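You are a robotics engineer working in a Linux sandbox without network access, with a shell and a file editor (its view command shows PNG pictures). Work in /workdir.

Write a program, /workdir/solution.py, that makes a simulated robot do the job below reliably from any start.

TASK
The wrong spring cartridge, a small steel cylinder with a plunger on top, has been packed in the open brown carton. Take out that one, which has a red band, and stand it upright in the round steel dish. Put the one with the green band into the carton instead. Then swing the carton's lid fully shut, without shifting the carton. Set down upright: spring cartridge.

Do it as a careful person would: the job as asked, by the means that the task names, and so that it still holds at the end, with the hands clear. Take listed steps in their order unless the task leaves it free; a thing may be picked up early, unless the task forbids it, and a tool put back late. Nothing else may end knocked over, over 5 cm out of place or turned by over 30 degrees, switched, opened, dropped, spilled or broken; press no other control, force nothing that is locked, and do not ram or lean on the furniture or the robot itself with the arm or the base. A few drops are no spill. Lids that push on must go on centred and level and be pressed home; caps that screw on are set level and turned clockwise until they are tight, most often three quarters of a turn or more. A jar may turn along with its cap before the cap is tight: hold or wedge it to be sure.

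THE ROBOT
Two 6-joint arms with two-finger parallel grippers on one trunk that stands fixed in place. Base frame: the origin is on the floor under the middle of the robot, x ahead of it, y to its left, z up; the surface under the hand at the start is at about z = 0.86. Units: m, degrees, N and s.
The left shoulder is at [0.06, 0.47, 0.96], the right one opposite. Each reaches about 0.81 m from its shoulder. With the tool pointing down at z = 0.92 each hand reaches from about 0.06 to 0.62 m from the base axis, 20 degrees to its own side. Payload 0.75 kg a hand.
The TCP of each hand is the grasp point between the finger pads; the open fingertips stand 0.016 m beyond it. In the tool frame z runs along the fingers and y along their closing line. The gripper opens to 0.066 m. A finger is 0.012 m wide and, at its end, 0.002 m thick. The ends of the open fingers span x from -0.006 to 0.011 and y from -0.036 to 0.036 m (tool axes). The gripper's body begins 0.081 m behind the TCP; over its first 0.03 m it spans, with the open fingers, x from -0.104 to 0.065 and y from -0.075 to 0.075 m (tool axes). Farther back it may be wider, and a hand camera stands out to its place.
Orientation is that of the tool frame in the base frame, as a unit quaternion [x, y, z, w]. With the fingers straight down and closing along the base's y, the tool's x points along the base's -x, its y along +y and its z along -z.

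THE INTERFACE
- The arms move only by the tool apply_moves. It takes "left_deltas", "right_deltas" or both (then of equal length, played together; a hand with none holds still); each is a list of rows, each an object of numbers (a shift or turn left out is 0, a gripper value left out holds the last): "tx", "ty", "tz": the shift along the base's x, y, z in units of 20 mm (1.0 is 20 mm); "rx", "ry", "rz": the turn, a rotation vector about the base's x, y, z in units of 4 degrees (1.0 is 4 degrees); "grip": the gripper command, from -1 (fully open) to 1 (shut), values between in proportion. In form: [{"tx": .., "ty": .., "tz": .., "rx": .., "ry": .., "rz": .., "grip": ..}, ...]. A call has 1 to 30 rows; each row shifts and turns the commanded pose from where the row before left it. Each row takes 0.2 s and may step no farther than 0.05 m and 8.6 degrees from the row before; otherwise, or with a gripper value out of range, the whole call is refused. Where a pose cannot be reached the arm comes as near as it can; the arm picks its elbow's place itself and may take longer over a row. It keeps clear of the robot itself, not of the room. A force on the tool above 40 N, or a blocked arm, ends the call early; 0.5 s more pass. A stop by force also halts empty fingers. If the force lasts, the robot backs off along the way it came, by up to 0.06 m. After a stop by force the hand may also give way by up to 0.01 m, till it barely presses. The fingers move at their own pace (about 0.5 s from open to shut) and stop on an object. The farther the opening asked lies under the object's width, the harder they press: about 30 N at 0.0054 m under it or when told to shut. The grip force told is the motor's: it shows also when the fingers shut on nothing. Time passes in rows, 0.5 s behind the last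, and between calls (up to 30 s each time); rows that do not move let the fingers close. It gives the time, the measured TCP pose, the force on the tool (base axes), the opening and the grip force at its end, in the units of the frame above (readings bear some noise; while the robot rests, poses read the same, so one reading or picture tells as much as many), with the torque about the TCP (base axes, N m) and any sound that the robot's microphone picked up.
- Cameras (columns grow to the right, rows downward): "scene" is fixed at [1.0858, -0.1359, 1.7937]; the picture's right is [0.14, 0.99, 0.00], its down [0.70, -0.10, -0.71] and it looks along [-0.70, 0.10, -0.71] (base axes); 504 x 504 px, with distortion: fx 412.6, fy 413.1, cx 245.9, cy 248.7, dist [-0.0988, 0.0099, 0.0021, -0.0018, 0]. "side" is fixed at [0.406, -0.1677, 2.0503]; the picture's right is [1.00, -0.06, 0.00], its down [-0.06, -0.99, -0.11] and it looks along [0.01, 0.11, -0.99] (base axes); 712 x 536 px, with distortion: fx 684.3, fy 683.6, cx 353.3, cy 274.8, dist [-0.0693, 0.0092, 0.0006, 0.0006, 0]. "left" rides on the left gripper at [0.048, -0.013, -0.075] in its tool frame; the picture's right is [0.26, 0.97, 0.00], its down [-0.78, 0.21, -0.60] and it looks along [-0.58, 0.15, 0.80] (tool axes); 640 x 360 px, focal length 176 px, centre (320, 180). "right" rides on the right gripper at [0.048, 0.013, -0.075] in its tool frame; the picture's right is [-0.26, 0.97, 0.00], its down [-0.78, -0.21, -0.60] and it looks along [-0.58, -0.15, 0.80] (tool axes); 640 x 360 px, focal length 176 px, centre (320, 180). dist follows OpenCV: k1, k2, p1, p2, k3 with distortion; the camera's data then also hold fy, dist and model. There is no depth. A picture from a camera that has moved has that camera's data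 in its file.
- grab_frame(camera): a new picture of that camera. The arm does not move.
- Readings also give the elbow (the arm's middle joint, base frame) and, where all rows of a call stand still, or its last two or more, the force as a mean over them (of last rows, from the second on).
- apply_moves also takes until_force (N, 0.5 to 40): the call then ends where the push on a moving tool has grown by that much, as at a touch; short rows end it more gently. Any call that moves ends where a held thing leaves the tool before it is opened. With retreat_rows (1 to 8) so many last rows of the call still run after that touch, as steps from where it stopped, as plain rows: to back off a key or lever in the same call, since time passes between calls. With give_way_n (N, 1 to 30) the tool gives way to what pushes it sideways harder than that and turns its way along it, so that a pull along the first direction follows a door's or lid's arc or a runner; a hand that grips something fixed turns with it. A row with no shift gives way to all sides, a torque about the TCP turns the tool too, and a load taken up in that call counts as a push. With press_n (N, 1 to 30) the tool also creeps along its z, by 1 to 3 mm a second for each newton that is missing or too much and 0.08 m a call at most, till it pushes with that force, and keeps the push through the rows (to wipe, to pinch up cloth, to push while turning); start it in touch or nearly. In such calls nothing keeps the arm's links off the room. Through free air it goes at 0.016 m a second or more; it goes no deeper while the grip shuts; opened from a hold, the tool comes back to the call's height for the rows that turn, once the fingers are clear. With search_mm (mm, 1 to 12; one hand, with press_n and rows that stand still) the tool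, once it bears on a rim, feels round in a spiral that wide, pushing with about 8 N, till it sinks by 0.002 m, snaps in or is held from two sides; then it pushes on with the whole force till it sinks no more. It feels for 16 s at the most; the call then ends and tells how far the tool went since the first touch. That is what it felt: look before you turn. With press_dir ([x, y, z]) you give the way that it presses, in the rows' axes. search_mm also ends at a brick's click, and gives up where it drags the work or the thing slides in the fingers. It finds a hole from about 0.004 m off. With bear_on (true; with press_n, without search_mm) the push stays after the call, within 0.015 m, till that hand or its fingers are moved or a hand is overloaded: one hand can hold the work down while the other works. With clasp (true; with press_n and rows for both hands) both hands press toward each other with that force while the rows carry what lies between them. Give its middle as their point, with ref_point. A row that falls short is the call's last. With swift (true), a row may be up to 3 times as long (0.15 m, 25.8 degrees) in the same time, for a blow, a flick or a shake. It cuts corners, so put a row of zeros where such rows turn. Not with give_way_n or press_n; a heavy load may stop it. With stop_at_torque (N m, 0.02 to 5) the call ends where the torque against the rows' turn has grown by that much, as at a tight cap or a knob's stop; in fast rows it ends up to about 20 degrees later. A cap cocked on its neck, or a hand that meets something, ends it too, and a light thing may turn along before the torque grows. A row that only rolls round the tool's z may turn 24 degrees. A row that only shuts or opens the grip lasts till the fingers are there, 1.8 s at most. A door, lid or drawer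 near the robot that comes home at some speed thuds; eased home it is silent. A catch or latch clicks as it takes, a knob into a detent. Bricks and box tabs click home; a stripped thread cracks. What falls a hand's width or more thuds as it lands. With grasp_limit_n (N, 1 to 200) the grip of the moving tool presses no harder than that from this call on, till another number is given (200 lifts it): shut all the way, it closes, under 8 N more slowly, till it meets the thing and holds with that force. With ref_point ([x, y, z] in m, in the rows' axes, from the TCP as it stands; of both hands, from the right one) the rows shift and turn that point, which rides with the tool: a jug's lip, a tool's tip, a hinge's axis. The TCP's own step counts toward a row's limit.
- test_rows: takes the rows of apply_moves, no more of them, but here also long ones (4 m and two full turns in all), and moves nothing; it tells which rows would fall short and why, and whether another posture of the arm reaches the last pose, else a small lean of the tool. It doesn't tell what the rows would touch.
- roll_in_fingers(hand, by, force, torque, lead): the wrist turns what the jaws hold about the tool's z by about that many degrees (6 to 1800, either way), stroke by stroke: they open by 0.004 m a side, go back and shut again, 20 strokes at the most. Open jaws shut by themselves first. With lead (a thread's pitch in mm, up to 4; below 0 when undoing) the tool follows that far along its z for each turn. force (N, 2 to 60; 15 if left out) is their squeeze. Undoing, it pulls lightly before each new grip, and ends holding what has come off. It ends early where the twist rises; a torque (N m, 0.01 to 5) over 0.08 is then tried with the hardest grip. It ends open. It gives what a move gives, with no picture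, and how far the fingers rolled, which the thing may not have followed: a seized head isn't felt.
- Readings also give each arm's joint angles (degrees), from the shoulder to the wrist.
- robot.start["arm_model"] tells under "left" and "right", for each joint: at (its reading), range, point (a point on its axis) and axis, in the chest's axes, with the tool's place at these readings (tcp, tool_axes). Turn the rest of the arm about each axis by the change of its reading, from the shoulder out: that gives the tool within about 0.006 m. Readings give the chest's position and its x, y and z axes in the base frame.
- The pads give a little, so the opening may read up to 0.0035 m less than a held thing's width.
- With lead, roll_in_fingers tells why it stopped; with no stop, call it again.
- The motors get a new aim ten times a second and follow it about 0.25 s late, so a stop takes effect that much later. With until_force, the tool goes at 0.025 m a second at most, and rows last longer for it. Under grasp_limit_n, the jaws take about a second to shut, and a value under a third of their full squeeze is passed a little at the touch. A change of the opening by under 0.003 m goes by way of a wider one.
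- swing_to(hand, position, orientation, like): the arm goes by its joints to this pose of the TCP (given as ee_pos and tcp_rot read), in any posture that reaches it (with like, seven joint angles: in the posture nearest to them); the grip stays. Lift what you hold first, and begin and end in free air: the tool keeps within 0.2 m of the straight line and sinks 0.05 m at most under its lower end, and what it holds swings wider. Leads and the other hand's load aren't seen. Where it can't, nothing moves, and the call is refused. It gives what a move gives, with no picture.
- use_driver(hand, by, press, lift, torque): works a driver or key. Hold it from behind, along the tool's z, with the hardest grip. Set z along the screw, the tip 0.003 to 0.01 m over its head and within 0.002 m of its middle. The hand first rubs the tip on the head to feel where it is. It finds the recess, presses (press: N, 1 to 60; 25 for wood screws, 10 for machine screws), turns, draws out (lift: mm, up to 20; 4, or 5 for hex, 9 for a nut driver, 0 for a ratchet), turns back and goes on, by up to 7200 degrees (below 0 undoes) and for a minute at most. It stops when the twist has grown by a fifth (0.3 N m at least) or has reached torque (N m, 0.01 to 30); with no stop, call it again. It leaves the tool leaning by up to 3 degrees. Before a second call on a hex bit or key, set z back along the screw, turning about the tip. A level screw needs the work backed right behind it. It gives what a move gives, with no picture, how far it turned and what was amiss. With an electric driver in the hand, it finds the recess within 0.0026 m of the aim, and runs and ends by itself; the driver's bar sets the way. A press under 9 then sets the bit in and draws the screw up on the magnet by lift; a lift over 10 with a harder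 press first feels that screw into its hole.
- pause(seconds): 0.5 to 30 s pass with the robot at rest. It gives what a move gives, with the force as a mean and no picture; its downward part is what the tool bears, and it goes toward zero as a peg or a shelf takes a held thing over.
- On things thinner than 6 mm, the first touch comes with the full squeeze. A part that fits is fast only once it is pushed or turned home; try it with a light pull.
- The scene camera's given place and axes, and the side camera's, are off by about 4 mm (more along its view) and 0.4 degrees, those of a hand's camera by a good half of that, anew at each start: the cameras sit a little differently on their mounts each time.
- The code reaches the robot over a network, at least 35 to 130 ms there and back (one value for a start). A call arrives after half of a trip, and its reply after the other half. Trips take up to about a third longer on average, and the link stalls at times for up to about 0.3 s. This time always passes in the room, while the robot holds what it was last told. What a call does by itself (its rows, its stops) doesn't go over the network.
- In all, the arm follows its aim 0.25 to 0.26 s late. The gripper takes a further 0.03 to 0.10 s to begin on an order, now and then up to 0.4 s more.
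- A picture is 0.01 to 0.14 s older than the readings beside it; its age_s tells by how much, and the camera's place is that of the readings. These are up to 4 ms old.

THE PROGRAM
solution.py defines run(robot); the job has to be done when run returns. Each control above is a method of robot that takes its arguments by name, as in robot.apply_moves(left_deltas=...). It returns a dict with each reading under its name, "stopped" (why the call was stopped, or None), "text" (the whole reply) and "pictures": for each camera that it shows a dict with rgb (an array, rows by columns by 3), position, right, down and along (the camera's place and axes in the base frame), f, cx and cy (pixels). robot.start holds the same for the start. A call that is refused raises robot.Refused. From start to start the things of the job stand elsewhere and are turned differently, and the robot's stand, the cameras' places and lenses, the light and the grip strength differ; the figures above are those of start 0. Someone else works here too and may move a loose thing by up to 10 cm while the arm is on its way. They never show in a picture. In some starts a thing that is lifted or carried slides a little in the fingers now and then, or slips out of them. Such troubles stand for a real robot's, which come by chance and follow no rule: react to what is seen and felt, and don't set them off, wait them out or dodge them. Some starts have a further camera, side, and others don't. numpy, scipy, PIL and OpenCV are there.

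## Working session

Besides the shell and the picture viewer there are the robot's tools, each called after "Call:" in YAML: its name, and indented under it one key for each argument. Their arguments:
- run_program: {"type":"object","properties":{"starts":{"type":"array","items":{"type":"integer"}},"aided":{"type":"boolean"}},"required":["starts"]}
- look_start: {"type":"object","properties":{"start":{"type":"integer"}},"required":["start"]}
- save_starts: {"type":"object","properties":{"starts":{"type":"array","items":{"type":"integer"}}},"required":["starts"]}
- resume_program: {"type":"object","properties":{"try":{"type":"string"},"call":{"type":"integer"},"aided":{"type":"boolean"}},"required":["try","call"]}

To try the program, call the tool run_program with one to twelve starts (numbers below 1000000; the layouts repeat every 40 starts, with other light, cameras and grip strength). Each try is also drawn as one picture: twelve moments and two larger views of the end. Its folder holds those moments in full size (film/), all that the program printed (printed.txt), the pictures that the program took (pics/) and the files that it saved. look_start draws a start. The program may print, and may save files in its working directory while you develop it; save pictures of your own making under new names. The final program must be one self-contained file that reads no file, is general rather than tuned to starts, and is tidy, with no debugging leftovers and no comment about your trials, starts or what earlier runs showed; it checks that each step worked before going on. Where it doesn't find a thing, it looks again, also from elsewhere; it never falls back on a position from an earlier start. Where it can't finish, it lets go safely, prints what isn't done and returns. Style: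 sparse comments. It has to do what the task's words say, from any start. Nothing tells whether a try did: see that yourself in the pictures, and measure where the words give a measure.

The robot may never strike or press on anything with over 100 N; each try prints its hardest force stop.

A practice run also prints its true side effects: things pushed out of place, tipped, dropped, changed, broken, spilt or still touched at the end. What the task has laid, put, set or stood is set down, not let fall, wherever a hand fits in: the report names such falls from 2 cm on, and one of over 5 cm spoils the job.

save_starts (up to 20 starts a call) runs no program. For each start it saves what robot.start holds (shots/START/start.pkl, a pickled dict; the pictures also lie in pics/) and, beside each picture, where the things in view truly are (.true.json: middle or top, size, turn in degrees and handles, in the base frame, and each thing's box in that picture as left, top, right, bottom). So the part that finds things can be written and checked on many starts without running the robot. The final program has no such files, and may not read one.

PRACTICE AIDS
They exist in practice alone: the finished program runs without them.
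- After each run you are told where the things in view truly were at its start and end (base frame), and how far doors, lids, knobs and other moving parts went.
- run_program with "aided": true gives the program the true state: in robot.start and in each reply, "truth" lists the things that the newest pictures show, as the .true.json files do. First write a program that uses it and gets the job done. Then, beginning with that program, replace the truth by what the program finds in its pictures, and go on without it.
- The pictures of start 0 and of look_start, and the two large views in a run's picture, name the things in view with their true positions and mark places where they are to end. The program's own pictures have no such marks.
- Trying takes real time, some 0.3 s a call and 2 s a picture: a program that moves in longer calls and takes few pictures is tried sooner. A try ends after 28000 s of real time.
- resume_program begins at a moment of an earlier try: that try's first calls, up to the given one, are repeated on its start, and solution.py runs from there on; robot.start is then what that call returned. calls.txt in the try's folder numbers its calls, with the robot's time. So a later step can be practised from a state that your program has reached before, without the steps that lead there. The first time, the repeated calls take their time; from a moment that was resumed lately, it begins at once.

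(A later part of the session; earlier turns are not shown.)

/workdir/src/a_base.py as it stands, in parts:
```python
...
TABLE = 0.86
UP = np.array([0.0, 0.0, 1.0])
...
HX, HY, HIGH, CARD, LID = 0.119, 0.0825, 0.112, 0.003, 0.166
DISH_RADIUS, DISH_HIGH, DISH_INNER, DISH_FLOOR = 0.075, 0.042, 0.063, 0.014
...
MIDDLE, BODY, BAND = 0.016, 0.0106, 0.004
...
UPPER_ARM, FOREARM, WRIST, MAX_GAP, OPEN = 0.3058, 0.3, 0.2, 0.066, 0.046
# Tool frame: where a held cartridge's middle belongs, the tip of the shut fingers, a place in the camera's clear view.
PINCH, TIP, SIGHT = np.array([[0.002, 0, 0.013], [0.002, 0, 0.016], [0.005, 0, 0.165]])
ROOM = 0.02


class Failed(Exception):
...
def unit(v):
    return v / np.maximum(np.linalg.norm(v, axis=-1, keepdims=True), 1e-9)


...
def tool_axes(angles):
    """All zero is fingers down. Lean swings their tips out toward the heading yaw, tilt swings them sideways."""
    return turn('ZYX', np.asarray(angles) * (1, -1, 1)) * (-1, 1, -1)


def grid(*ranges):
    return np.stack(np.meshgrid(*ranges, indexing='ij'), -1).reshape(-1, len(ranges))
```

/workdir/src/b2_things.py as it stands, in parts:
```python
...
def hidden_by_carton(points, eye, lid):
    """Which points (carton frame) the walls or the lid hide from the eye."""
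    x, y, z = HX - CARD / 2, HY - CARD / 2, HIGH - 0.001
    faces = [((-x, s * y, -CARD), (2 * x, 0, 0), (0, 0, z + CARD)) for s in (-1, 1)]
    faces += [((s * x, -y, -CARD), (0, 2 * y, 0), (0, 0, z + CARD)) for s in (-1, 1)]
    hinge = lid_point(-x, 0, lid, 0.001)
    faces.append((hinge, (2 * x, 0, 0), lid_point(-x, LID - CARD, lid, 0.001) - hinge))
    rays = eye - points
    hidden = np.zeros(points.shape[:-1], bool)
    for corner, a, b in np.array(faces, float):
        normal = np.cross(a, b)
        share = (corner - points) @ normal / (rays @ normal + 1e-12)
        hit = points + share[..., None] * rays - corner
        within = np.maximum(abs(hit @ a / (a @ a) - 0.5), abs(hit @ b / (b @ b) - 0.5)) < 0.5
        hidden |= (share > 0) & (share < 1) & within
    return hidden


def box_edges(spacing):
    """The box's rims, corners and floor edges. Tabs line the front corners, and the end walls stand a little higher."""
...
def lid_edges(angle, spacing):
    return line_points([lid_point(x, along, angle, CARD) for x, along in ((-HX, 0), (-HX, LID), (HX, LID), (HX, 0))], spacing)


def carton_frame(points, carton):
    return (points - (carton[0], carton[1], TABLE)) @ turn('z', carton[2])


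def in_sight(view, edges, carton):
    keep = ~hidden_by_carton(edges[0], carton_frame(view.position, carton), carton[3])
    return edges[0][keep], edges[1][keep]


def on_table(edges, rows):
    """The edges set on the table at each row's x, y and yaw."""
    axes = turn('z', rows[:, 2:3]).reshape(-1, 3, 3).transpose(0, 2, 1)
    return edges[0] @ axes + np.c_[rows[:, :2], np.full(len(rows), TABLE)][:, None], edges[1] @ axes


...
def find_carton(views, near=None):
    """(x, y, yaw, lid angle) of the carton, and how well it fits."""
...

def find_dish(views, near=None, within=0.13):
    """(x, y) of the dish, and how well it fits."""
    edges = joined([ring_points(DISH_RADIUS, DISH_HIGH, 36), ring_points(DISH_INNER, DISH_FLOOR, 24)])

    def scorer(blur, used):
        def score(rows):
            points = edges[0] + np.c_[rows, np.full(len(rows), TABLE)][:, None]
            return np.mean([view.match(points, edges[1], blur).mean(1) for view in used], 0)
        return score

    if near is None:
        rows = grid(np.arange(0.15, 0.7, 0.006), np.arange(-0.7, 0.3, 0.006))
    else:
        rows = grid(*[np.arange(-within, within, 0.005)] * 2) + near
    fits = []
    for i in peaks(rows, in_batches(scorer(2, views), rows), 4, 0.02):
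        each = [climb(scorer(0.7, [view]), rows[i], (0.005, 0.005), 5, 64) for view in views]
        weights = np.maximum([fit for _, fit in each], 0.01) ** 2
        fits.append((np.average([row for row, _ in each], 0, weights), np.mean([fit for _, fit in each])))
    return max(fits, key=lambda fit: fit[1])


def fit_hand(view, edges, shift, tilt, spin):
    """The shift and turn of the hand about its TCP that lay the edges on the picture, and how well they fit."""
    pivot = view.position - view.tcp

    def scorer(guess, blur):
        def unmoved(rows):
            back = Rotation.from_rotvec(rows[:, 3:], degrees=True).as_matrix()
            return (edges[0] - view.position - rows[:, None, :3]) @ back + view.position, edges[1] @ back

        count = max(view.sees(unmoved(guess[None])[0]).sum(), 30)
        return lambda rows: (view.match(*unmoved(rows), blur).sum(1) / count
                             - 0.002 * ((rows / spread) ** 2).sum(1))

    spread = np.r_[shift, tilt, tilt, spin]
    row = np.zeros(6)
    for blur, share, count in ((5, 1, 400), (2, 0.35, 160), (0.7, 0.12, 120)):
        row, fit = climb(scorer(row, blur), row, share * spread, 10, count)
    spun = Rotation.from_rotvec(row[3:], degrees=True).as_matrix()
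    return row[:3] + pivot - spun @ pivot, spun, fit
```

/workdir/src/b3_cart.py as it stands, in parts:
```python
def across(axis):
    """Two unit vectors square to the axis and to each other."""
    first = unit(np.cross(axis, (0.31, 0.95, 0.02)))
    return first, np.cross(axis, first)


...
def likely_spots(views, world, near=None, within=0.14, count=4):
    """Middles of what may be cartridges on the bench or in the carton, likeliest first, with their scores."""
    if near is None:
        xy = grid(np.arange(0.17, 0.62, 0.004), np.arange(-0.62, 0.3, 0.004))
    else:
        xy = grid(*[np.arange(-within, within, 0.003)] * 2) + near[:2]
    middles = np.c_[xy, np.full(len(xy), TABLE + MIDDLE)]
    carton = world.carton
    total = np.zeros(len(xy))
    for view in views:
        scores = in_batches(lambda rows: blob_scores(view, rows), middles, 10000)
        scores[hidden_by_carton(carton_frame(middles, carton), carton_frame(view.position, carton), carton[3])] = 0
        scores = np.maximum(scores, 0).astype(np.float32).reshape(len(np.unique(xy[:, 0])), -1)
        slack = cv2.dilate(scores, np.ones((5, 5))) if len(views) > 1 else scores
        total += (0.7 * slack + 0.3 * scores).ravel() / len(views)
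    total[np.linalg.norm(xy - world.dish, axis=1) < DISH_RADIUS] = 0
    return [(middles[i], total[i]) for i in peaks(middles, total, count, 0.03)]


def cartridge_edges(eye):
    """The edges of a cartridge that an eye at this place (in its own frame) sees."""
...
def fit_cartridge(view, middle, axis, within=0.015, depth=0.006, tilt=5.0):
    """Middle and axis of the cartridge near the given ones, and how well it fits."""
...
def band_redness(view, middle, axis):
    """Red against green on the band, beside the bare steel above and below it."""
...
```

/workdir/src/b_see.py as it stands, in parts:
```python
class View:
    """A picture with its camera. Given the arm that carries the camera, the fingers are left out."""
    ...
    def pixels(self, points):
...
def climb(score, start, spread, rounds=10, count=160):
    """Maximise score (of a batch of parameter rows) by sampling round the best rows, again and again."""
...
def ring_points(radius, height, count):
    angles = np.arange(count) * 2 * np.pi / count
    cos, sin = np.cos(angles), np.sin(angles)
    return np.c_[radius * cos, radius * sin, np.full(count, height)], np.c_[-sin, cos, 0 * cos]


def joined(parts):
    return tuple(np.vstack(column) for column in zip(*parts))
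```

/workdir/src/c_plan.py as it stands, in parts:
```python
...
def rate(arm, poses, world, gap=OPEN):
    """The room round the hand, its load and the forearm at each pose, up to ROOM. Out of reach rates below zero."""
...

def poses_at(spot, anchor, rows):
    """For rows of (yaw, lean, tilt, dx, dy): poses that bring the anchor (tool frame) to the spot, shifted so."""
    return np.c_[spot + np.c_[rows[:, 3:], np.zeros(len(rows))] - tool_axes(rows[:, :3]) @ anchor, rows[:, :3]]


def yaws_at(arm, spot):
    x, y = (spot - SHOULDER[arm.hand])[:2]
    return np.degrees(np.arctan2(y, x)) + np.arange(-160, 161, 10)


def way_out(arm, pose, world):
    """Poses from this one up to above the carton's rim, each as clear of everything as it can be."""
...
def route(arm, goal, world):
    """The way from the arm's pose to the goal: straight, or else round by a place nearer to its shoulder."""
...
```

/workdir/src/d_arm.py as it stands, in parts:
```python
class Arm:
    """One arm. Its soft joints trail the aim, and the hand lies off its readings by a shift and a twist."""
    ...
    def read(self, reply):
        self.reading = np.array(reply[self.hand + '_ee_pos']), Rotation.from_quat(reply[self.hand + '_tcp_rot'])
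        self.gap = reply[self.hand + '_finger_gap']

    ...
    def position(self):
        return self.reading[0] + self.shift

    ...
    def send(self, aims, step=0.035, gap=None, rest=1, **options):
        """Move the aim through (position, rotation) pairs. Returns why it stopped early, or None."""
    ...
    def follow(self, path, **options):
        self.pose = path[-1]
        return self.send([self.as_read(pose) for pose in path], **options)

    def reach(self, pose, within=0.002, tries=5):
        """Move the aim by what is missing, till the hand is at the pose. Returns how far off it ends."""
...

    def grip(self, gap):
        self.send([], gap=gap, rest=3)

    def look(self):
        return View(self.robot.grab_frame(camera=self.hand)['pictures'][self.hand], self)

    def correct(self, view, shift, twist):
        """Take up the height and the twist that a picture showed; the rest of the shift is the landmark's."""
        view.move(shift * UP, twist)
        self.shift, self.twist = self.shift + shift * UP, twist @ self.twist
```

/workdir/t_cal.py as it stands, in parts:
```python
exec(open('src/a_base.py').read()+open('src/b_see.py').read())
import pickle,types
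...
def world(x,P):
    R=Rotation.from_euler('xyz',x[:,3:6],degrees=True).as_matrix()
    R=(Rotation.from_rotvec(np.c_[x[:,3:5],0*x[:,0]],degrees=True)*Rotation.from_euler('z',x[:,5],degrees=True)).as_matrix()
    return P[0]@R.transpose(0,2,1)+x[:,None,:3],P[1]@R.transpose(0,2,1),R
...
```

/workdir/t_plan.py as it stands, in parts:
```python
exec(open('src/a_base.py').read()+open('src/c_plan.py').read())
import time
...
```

```bash
cd /workdir; python - <<'EOF'
p='src/c_plan.py';s=open(p).read()
a=s.index('def poses_at');b=s.index('def yaws_at')
s=s[:a]+'''def roomiest(arm, world, spot, anchor, ranges, wish, costs, refine=True):
    """The best pose that brings the anchor (tool frame) to the spot, and its rating.

    Ranges, wish and costs are of yaw, lean, tilt and a shift of the spot in x and y.
    """
    low, high = np.array([(min(values), max(values)) for values in ranges]).T

    def poses(rows):
        return np.c_[spot + rows[:, 3:] @ np.eye(2, 3) - tool_axes(rows[:, :3]) @ anchor, rows[:, :3]]

    def score(rows):
        rows = np.clip(rows, low, high)
        rating = rate(arm, poses(rows), world) - np.abs(rows - wish) @ costs
        if anchor[2] > 0.1:
            eyes = poses(rows)[:, :3] + tool_axes(rows[:, :3]) @ CAMERA
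            rating -= ROOM * hidden_by_carton(*(carton_frame(p, world.carton) for p in (spot - 0.02 * UP, eyes)), world.carton[3])
        return rating

    rows = grid(*ranges)
    scores = score(rows)
    row, rating = rows[np.argmax(scores)], scores.max()
    if refine:
        row, rating = climb(score, row, (5, 2, 3, 0.005, 0.005), 6, 80)
    return poses(np.clip(row, low, high)[None])[0], rating


'''+s[b:]
open(p,'w').write(s)
p='src/a_base.py';s=open(p).read()
s=s.replace('''# Tool frame: where a held cartridge's middle belongs, the tip of the shut fingers, a place in the camera's clear view.
PINCH, TIP, SIGHT = np.array([[0.002, 0, 0.013], [0.002, 0, 0.016], [0.005, 0, 0.165]])
ROOM = 0.02
''','''# Tool frame: where a held cartridge's middle belongs, the fingertips, the camera, a place in its clear view.
PINCH, TIP, CAMERA, SIGHT = np.array([[0.002, 0, 0.013], [0.002, 0, 0.016], [0.048, 0, -0.075], [0.005, 0, 0.17]])
ROOM = 0.02
LEANS, TILTS, NONE = np.arange(-48, 49, 4), (-12, -6, 0, 6, 12), (0,)
''')
open(p,'w').write(s)
p='src/b2_things.py';s=open(p).read()
s=s.replace("hidden = np.zeros(points.shape[:-1], bool)","hidden = np.zeros(rays.shape[:-1], bool)")
s=s.replace("def fit_hand(view, edges, shift, tilt, spin):","def fit_hand(view, edges, spread):").replace("    spread = np.r_[shift, tilt, tilt, spin]\n","    spread = np.array(spread)\n")
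open(p,'w').write(s)
p='src/b3_cart.py';s=open(p).read()
s=s.replace("""    total[np.linalg.norm(xy - world.dish, axis=1) < DISH_RADIUS] = 0
""","""    x, y, _ = np.abs(carton_frame(middles, carton)).T
    total[(np.linalg.norm(xy - world.dish, axis=1) < DISH_RADIUS) | (np.abs(np.maximum(x - HX, y - HY)) < 0.012)] = 0
""")
open(p,'w').write(s)
EOF
cat > src/e_job.py <<'EOF'
class Job:
    """The robot with what it knows of the carton, the dish and the cartridges."""

    def __init__(self, robot):
        self.robot = robot
        self.right, self.left = Arm(robot, 'right'), Arm(robot, 'left')
        self.cameras = [name for name in ('scene', 'side') if name in robot.start['pictures']]
        self.carton, self.dish = np.full(4, np.inf), np.full(2, np.inf)
        self.carton, self.dish = np.array([9.0, 9, 0, 110]), np.array([9.0, 9])
        self.parts = {}

    def vessel_at(self, point):
        if (np.abs(carton_frame(point, self.carton)[:2]) < (HX, HY)).all():
            return 'carton'
        return 'dish' if np.linalg.norm(point[:2] - self.dish) < DISH_RADIUS else 'bench'

    def floor_at(self, point):
        return TABLE + {'carton': CARD, 'dish': DISH_FLOOR, 'bench': 0}[self.vessel_at(point)]

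    def standing_at(self, point):
        point = np.r_[point[:2], TABLE]
        return np.r_[point[:2], self.floor_at(point) + MIDDLE]

    # Moving

    def travel(self, arm, goal):
        other = self.left if arm is self.right else self.right
        if other.pose is not other.home:
            other.follow(route(other, other.home, self))
            other.pose = other.home
        stopped = arm.follow(route(arm, goal, self))
        if not stopped:
            arm.reach(goal, 0.006, 3)

    def thread(self, arm, path):
        """Go from pose to pose, the more exactly the less room there is."""
        for pose, room in zip(path, rate(arm, path, self)):
            arm.reach(pose, np.clip(0.3 * room, 0.002, 0.006))

    def viewpoint(self, arm, spot, farther=0.0):
        ranges = (yaws_at(arm, spot), LEANS, TILTS, NONE, NONE)
        costs = (1e-5, 6e-5, 1.5e-4, 0, 0)
        return roomiest(arm, self, spot, SIGHT + farther * UP, ranges, (arm.pose[3], -8, 0, 0, 0), costs, False)

    # Looking

    def fixed_views(self):
        return [View(self.robot.grab_frame(camera=name)['pictures'][name]) for name in self.cameras]

    def overviews(self):
        """Sets of pictures of the bench: from where things stand, then with the hand elsewhere each time."""
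        yield self.fixed_views()
        for x, y in ((0.3, -0.55), (0.42, -0.3), (0.42, -0.05)):
            self.travel(self.right, self.viewpoint(self.right, np.array([x, y, TABLE]), 0.17)[0])
            yield self.fixed_views()
            yield [self.right.look()]

    def find_vessels(self):
        best = {'carton': 0.5, 'dish': 0.4}
        for views in self.overviews():
            if best['carton'] < 0.6:
                carton, fit = find_carton(views)
                if fit > best['carton']:
                    self.carton, best['carton'] = carton, fit
            if best['dish'] < 0.6:
                dish, fit = find_dish(views)
                if fit > best['dish']:
                    self.dish, best['dish'] = dish, fit
            if min(best.values()) >= 0.6:
                return
        if best['carton'] == 0.5 or best['dish'] == 0.4:
            raise Failed("the carton or the dish can't be found")

    def sight_vessel(self, arm, view, vessel, first):
        """Correct the hand's pose and the vessel's place by the vessel's edges. False if they aren't there."""
        if vessel == 'carton':
            edges = in_sight(view, joined([box_edges(0.006), lid_edges(self.carton[3], 0.006)]), self.carton)
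            edges, place, spin = [e[0] for e in on_table(edges, self.carton[None])], self.carton, 1
        elif vessel == 'dish':
            points, directions = dish_edges(90)
            edges, place, spin = (points + np.r_[self.dish, TABLE], directions), self.dish, 0.01
        else:
            return True
        spread = (0.012, 0.012, 0.004, 3, 3, 3 * spin) if first else (0.003, 0.003, 0.002, 1, 1, spin)
        shift, twist, fit = fit_hand(view, edges, spread)
        if fit < 0.5:
            return False
        arm.correct(view, shift, twist)
        place[:2] -= shift[:2]
        return True

    def sight_part(self, view, middle, axis, within):
        """The cartridge that rests near this place, or None."""
        middle, seen_axis, fit = fit_cartridge(view, middle, axis, within)
        if fit < 0.36:
            return None
        ray = middle - view.position
        height = self.floor_at(middle) + MIDDLE
        return SimpleNamespace(middle=view.position + ray * (height - view.position[2]) / ray[2], axis=UP, fit=fit,
                               redness=band_redness(view, middle, seen_axis))

    def guesses(self, colour):
        if colour in self.parts:
            yield self.parts.pop(colour).middle
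        elif colour == 'red':
            yield self.standing_at(self.carton)
        for views in self.overviews():
            yield from (spot for spot, score in likely_spots(views, self, count=3) if score > 0.08)
        yield from (self.standing_at(place) for place in (self.carton, self.dish))

    def locate(self, colour):
        """Look at one likely place after another from close by, till a cartridge is seen there."""
        tried = []
        for guess in self.guesses(colour):
            known = [part.middle for part in self.parts.values()]
            if any(np.linalg.norm(guess - place) < 0.03 for place in known + tried):
                continue
            tried.append(guess)
            arm = self.right if self.viewpoint(self.right, guess)[1] > 0.005 else self.left
            pose, rating = self.viewpoint(arm, guess)
            if rating < 0.005:
                continue
            self.travel(arm, pose)
            view = arm.look()
            self.sight_vessel(arm, view, self.vessel_at(guess), True)
            spots = [guess] + [spot for spot, score in likely_spots([view], self, guess, count=3) if score > 0.08]
            found = [self.sight_part(view, self.standing_at(spot), UP, 0.02) for spot in spots]
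            found = [part for part in found if part and all(np.linalg.norm(part.middle - place) > 0.025 for place in known)]
            if found:
                self.parts[colour] = max(found, key=lambda part: part.fit)
                return self.parts[colour]
        raise Failed(f"the {colour} cartridge can't be found")

    # Picking and placing

    def grasp_pose(self, arm, part, lean, refine=True):
        ranges = (yaws_at(arm, part.middle), (lean - 3, lean, lean + 3) if refine else (lean,), TILTS, NONE, NONE)
        return roomiest(arm, self, part.middle, PINCH, ranges, (arm.pose[3], lean, 0, 0, 0), (1e-5, 1e-4, 4e-4, 0, 0), refine)

    def drop_pose(self, arm, spot, anchor, lean, refine=True):
        shifts = (-0.02, 0, 0.02)
        ranges = (yaws_at(arm, spot), (lean - 6, lean, lean + 6) if refine else (lean,), NONE, shifts, shifts)
        return roomiest(arm, self, spot, anchor, ranges, (arm.pose[3], lean, 0, 0, 0), (1e-5, 6e-4, 0, 0.25, 0.25), refine)

    def choose(self, part, spot):
        """The arm and the lean that leave most room both at the cartridge and at the spot, and that room."""
        options = []
        for arm, lean in itertools.product((self.right, self.left), LEANS):
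            room = min(self.grasp_pose(arm, part, lean, False)[1], self.drop_pose(arm, spot, PINCH, lean, False)[1])
            options.append((room - 1e-4 * abs(lean) - 0.004 * (arm is self.left), arm, lean))
        return max(options, key=lambda option: option[0])

    def lower(self, arm, plan, sight, lowest):
        """Bring the hand down toward the planned pose in stages, shifting its way by what each look shows.

        sight gives the spot and the anchor that is to get there, or None. Returns the way, or None after backing out.
        """
        self.travel(arm, way_out(arm, plan(), self)[-1])
        target = sight(arm.look(), 'top')
        if target is None:
            return None
        path = way_out(arm, plan(), self)
        self.travel(arm, path[-1])
        level, axes = len(path), tool_axes(path[0, 3:])
        for stop in (6, 3, lowest, lowest):
            self.thread(arm, path[stop:max(level, stop + 1)][::-1])
            level = stop
            arm.reach(path[level])
            seen = sight(arm.look(), 'low' if stop == lowest else 'high')
            change = None if seen is None else (seen[0] - target[0]) - axes @ (seen[1] - target[1])
            if change is None or np.linalg.norm(change) > 0.018:
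                self.thread(arm, path[level:])
                return None
            path[:, :3] += change
            target = seen
        arm.reach(path[level])
        return path

    def pick(self, arm, colour, lean):
        part = self.parts[colour]
        vessel = self.vessel_at(part.middle)

        def sight(view, stage):
            self.sight_vessel(arm, view, vessel, stage == 'top')
            seen = self.sight_part(view, part.middle, part.axis, 0.02 if stage == 'top' else 0.012)
            if seen is not None:
                part.middle = seen.middle
            if stage == 'low' and seen is not None and (seen.redness > 0) != (colour == 'red'):
                self.parts['green' if colour == 'red' else 'red'] = self.parts.pop(colour)
                return None
            return (part.middle, PINCH) if seen is not None or stage == 'top' else None

        arm.grip(OPEN)
        path = self.lower(arm, lambda: self.grasp_pose(arm, part, lean)[0], sight, 0)
        if path is None:
            return False
        arm.grip(0)
        if 0.015 < arm.gap < 0.029:
            axis = part.axis @ arm.axes
            arm.load = SimpleNamespace(middle=(part.middle - arm.position) @ arm.axes * (1, 0, 1), axis=unit(axis * (1, 0, 1)))
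        else:
            arm.grip(OPEN)
        self.thread(arm, path[1:])
        return arm.load is not None

    def sight_load(self, arm, view):
        """Update where the cartridge sits in the fingers. False if it has gone."""
        if arm.gap < 0.005:
            return False
        middle, axis, fit = fit_cartridge(view, arm.position + arm.axes @ arm.load.middle, arm.axes @ arm.load.axis, 0.008, 0.003)
        if fit > 0.3:
            arm.load.middle = (middle - arm.position) @ arm.axes
            arm.load.axis = unit(axis @ arm.axes * (1, 0, 1))
        return True

    def put(self, arm, colour, vessel):
        def spot():
            return self.standing_at(self.carton if vessel == 'carton' else self.dish)

        def plan():
            lean = np.degrees(np.arctan2(-arm.load.axis[0], -arm.load.axis[2]))
            return self.drop_pose(arm, spot(), arm.load.middle, lean)[0]

        def sight(view, stage):
            there = self.sight_vessel(arm, view, vessel, stage == 'top') or stage == 'low'
            return (spot(), arm.load.middle) if self.sight_load(arm, view) and there else None

        for _ in range(3):
            path = self.lower(arm, plan, sight, 1)
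            if path is not None or arm.gap < 0.005:
                break
            self.find_vessels()
        if path is None:
            arm.load = None
            self.parts[colour].middle = self.standing_at(arm.position)
            return
        arm.reach(path[0] + (0, 0, 0.008, 0, 0, 0), 0.003, 1)
        arm.touch_down(path[0, 2])
        self.parts[colour].middle = self.standing_at(arm.position + arm.axes @ arm.load.middle)
        arm.grip(OPEN)
        arm.load = None
        self.thread(arm, path[1:])

    def deliver(self, colour, vessel):
        for _ in range(8):
            part = self.locate(colour)
            if self.vessel_at(part.middle) == vessel:
                return
            room, arm, lean = self.choose(part, self.standing_at(self.carton if vessel == 'carton' else self.dish))
            if room < 0.002:
                raise Failed('no way')
            if self.pick(arm, colour, lean):
                self.put(arm, colour, vessel)
        raise Failed(f'the {colour} cartridge is not in the {vessel}')


def run(robot):
    job = Job(robot)
    job.find_vessels()
    job.deliver('red', 'dish')
    job.deliver('green', 'carton')
    job.travel(job.right, job.right.home)
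EOF
python - <<'EOF'
p='/workdir/src/d_arm.py';s=open(p).read()
s=s.replace('''    def grip(self''','''    def touch_down(self, height):
        """Sink till the hand meets something near this height, or is a little below it."""
        for _ in range(3):
            sink = (self.position[2] - height + 0.008) * UP
            if not self.send([(self.aim[0] - sink, self.aim[1])], step=0.003, until_force=3.5):
                return
            if self.position[2] < height + 0.005:
                return

    def grip(self''')
open(p,'w').write(s)
p='/workdir/src/b2_things.py';s=open(p).read()
s=s.replace('''def find_dish(''','''def dish_edges(count):
    return joined([ring_points(DISH_RADIUS, DISH_HIGH, count), ring_points(DISH_INNER, DISH_FLOOR, count * 2 // 3)])


def find_dish(''').replace("edges = joined([ring_points(DISH_RADIUS, DISH_HIGH, 36), ring_points(DISH_INNER, DISH_FLOOR, 24)])","edges = dish_edges(36)")
open(p,'w').write(s)
EOF
cat > src/x_debug.py <<'EOF'


import pickle, traceback, time
_run = run
LOG, TRUTH, T = [], {}, [0.0]
np.set_printoptions(precision=1, suppress=True, linewidth=200)
_out = open('trace.txt', 'w')


def note(*a):
    print('%6.1f' % T[0], *a, file=_out, flush=True)


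def mm(v):
    return (np.asarray(v) * 1000).round().astype(int)


def pose_text(p):
    return f'{mm(p[:3])}{p[3:].round().astype(int)}'


class Spy:
    def __init__(self, robot):
        self._r, self.start, self.Refused, self.calls = robot, robot.start, robot.Refused, 0
        self.eat(robot.start)

    def eat(self, r):
        T[0] = r.get('t', T[0])
        if 'truth' in r:
            TRUTH['parts'] = [(mm(t['centre']).tolist(), t['tilt']) for t in r['truth'] if t['name'] == 'spring cartridge']
            for t in r['truth']:
                if t['name'] == 'parts carton': TRUTH['carton'] = mm(t['centre'][:2]).tolist() + [t['yaw']]
                if t['name'] == 'dish': TRUTH['dish'] = mm(t['top'][:2]).tolist()
                if t['name'] == 'carton lid': TRUTH['lid'] = t['now']

    def __getattr__(self, name):
        def call(**k):
            r = getattr(self._r, name)(**k)
            self.calls += 1
            self.eat(r)
            if name == 'grab_frame':
                LOG.append(dict(t=T[0], call=self.calls, camera=k['camera'], picture=r['pictures'][k['camera']], truth=dict(TRUTH), fits=[]))
                note(f'#{len(LOG) - 1} call {self.calls}', k['camera'], TRUTH)
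            heard = [l for l in r.get('text', '').split('\n') if 'heard' in l]
            if r.get('stopped') or heard: note('   !!', r.get('stopped'), heard)
            return r
        return call


def wrap(owner, name, after, before=None):
    f = getattr(owner, name) if owner else globals()[name]
    def g(*a, **k):
        if before: before(*a)
        r = f(*a, **k)
        after(r, *a)
        return r
    setattr(owner, name, g) if owner else globals().__setitem__(name, g)


def _look(v, arm):
    LOG[-1].update(arm=SimpleNamespace(position=arm.position, axes=arm.axes, gap=arm.gap, shift=arm.shift, twist=arm.twist))
    note('   at', mm(arm.position), 'want', pose_text(arm.pose), 'dz', mm(arm.shift[2]), 'E', Rotation.from_matrix(arm.twist).as_rotvec(degrees=True), 'gap', arm.gap)


def _hand(r, view, edges, spread):
    LOG[-1]['fits'].append(view.pixels((edges[0] - view.tcp - r[0]) @ r[1] + view.tcp))
    note('   hand', mm(r[0]), Rotation.from_matrix(r[1]).as_rotvec(degrees=True), round(r[2], 2))


def _cart(r, view, middle, axis, *a):
    B = np.c_[(*across(r[1]), r[1])]
    LOG[-1]['fits'].append(view.pixels(cartridge_edges((view.position - r[0]) @ B)[0] @ B.T + r[0]))
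    note('   cart', mm(r[0]), 'moved', mm(r[0] - middle), 'axis', (r[1] * 57).round(), 'fit', round(r[2], 2), 'red', round(band_redness(view, r[0], r[1]), 2))


wrap(Arm, 'look', _look)
wrap(None, 'fit_hand', _hand)
wrap(None, 'fit_cartridge', _cart)
wrap(None, 'find_carton', lambda r, *a: note('carton', mm(r[0][:2]), r[0][2:], round(r[1], 2)))
wrap(None, 'find_dish', lambda r, *a: note('dish', mm(r[0]), round(r[1], 2)))
wrap(None, 'likely_spots', lambda r, *a: note('   spots', [(mm(p[:2]).tolist(), round(float(s), 2)) for p, s in r]))
wrap(None, 'way_out', lambda r, arm, p, w: note('   way', pose_text(r[0]), pose_text(r[-1]), mm(rate(arm, r, w))))
wrap(None, 'route', lambda r, arm, g, w: note('   route', arm.hand, pose_text(g), len(r), mm(rate(arm, r, w, arm.gap).min())))
wrap(Arm, 'reach', lambda r, arm, p, w=0.002, *a: r > max(w, 0.004) and note('   reach off', mm(r), mm(arm.position - p[:3]), pose_text(p)))
wrap(Arm, 'grip', lambda r, arm, g: note('grip', g, arm.gap, mm(arm.position)))
wrap(Arm, 'touch_down', lambda r, arm, h: note('touch', mm(arm.position[2] - h), 'load', arm.load and mm(arm.load.middle)))
wrap(Job, 'choose', lambda r, *a: note('choose', mm(r[0]), r[1].hand, r[2:]))
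for _n in ('locate', 'pick', 'put', 'deliver', 'find_vessels', 'swing_lid', 'press_lid', 'lid_gap'):
    if hasattr(Job, _n):
        wrap(Job, _n, lambda r, *a, n=_n: note('END', n, r if isinstance(r, (bool, float)) else ''), lambda *a, n=_n: note('BEGIN', n, [x for x in a if isinstance(x, str)]))


def run(robot):
    spy = Spy(robot)
    try:
        _run(spy)
    except Exception:
        note(traceback.format_exc())
        print(traceback.format_exc()[-300:])
    finally:
        note('DONE', spy.calls, TRUTH)
        for l in LOG:
            l['picture'] = dict(l['picture'], rgb=cv2.imencode('.png', np.asarray(l['picture']['rgb']))[1])
        pickle.dump(LOG, open('log.pkl', 'wb'))
EOF
cat > build.sh <<'EOF'
#!/bin/bash
cd /workdir; cat src/a_base.py src/b_see.py src/b2_things.py src/b3_cart.py src/c_plan.py src/d_arm.py src/e_job.py > solution.py
[ "$1" = final ] || cat src/x_debug.py >> solution.py
python -m py_compile solution.py
EOF
chmod +x build.sh; ./build.sh; df -h . | tail -1
```

```text
/dev/vda        252G  1.8G   80G   3% /
```

Call:
run_program:
  starts: [2]
  aided: true

```text
start 2: the program ran to its end; ended at 302 s after 264 calls; force stops 0; side effects: none; picture: runs/010_start2/film.png
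truly, at the start (base frame, m): spring cartridge middle [0.45, -0.049, 0.876], turned -90.0 degrees; dish top [0.43, -0.332, 0.874], turned 23.0 degrees; spring cartridge middle [0.419, -0.188, 0.873], turned -140.0 degrees; parts carton middle [0.45, -0.05, 0.916], turned 0.0 degrees; carton lid middle [0.45, 0.061, 1.054], turned to 110.1 degrees (shut 0.0, open 175.0); steel parts dish middle [0.43, -0.332, 0.881], turned 23.0 degrees; tare key middle [0.52, 0.446, 0.888], slid to -0.0 (shut 0.0, open 0.002); sample key middle [0.52, 0.42, 0.888], slid to -0.0 (shut 0.0, open 0.002); gauge zero key middle [0.579, 0.285, 0.985], slid to -0.0 (shut 0.0, open 0.002); gauge spindle middle [0.589, 0.285, 0.998], slid to -0.0 (shut 0.0, open 0.03); tester power switch middle [0.528, 0.62, 0.895], turned to -35.0 degrees (shut -35.0, open 35.0); lifting lever middle [0.579, 0.221, 1.044], turned to 0.0 degrees (shut 0.0, open 30.0); cartridge plunger middle [0.419, -0.188, 0.892], slid to -0.0 (shut 0.0, open 0.009); counting scale middle [0.61, 0.47, 0.886], turned -90.0 degrees; carton tuck flap middle [0.45, 0.077, 1.128], turned to -4.0 degrees (shut -4.0, open 35.0); bagged timing belt middle [0.62, -0.43, 0.865], turned 16.0 degrees
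truly, at the end (base frame, m): spring cartridge middle [0.431, -0.331, 0.887], turned -110.0 degrees; dish top [0.43, -0.332, 0.874], turned 23.0 degrees; spring cartridge middle [0.449, -0.052, 0.876], turned 47.0 degrees; parts carton middle [0.45, -0.05, 0.916], turned 0.0 degrees; carton lid middle [0.45, 0.061, 1.054], turned to 110.2 degrees (shut 0.0, open 175.0); cartridge plunger middle [0.431, -0.331, 0.906], slid to -0.0 (shut 0.0, open 0.009); steel parts dish middle [0.43, -0.332, 0.881], turned 23.0 degrees; tare key middle [0.52, 0.446, 0.888], slid to -0.0 (shut 0.0, open 0.002); sample key middle [0.52, 0.42, 0.888], slid to -0.0 (shut 0.0, open 0.002); gauge zero key middle [0.579, 0.285, 0.985], slid to -0.0 (shut 0.0, open 0.002); gauge spindle middle [0.589, 0.285, 0.998], slid to -0.0 (shut 0.0, open 0.03); tester power switch middle [0.528, 0.62, 0.895], turned to -35.0 degrees (shut -35.0, open 35.0); lifting lever middle [0.579, 0.221, 1.044], turned to 0.0 degrees (shut 0.0, open 30.0); counting scale middle [0.61, 0.47, 0.886], turned -90.0 degrees; carton tuck flap middle [0.45, 0.077, 1.128], turned to -4.0 degrees (shut -4.0, open 35.0); bagged timing belt middle [0.62, -0.43, 0.865], turned 16.0 degrees
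truly, parts that move: carton lid turns from 0 (shut) to 175 (open) degrees: 110.1 at the start, 110.1 to 110.2 on the way, 110.2 at the end; tare key slides from 0 (shut) to 2 (open) mm: -0 at the start, -0 to -0 on the way, -0 at the end; sample key slides from 0 (shut) to 2 (open) mm: -0 at the start, -0 to -0 on the way, -0 at the end; gauge zero key slides from 0 (shut) to 2 (open) mm: -0 at the start, -0 to -0 on the way, -0 at the end; gauge spindle slides from 0 (shut) to 30 (open) mm: -0 at the start, -0 to -0 on the way, -0 at the end; tester power switch turns from -35 (shut) to 35 (open) degrees: -35 at the start, -35 to -35 on the way, -35 at the end; lifting lever turns from 0 (shut) to 30 (open) degrees: 0 at the start, 0 to 0 on the way, 0 at the end; cartridge plunger slides from 0 (shut) to 9 (open) mm: -0 at the start, -0 to -0 on the way, -0 at the end
```

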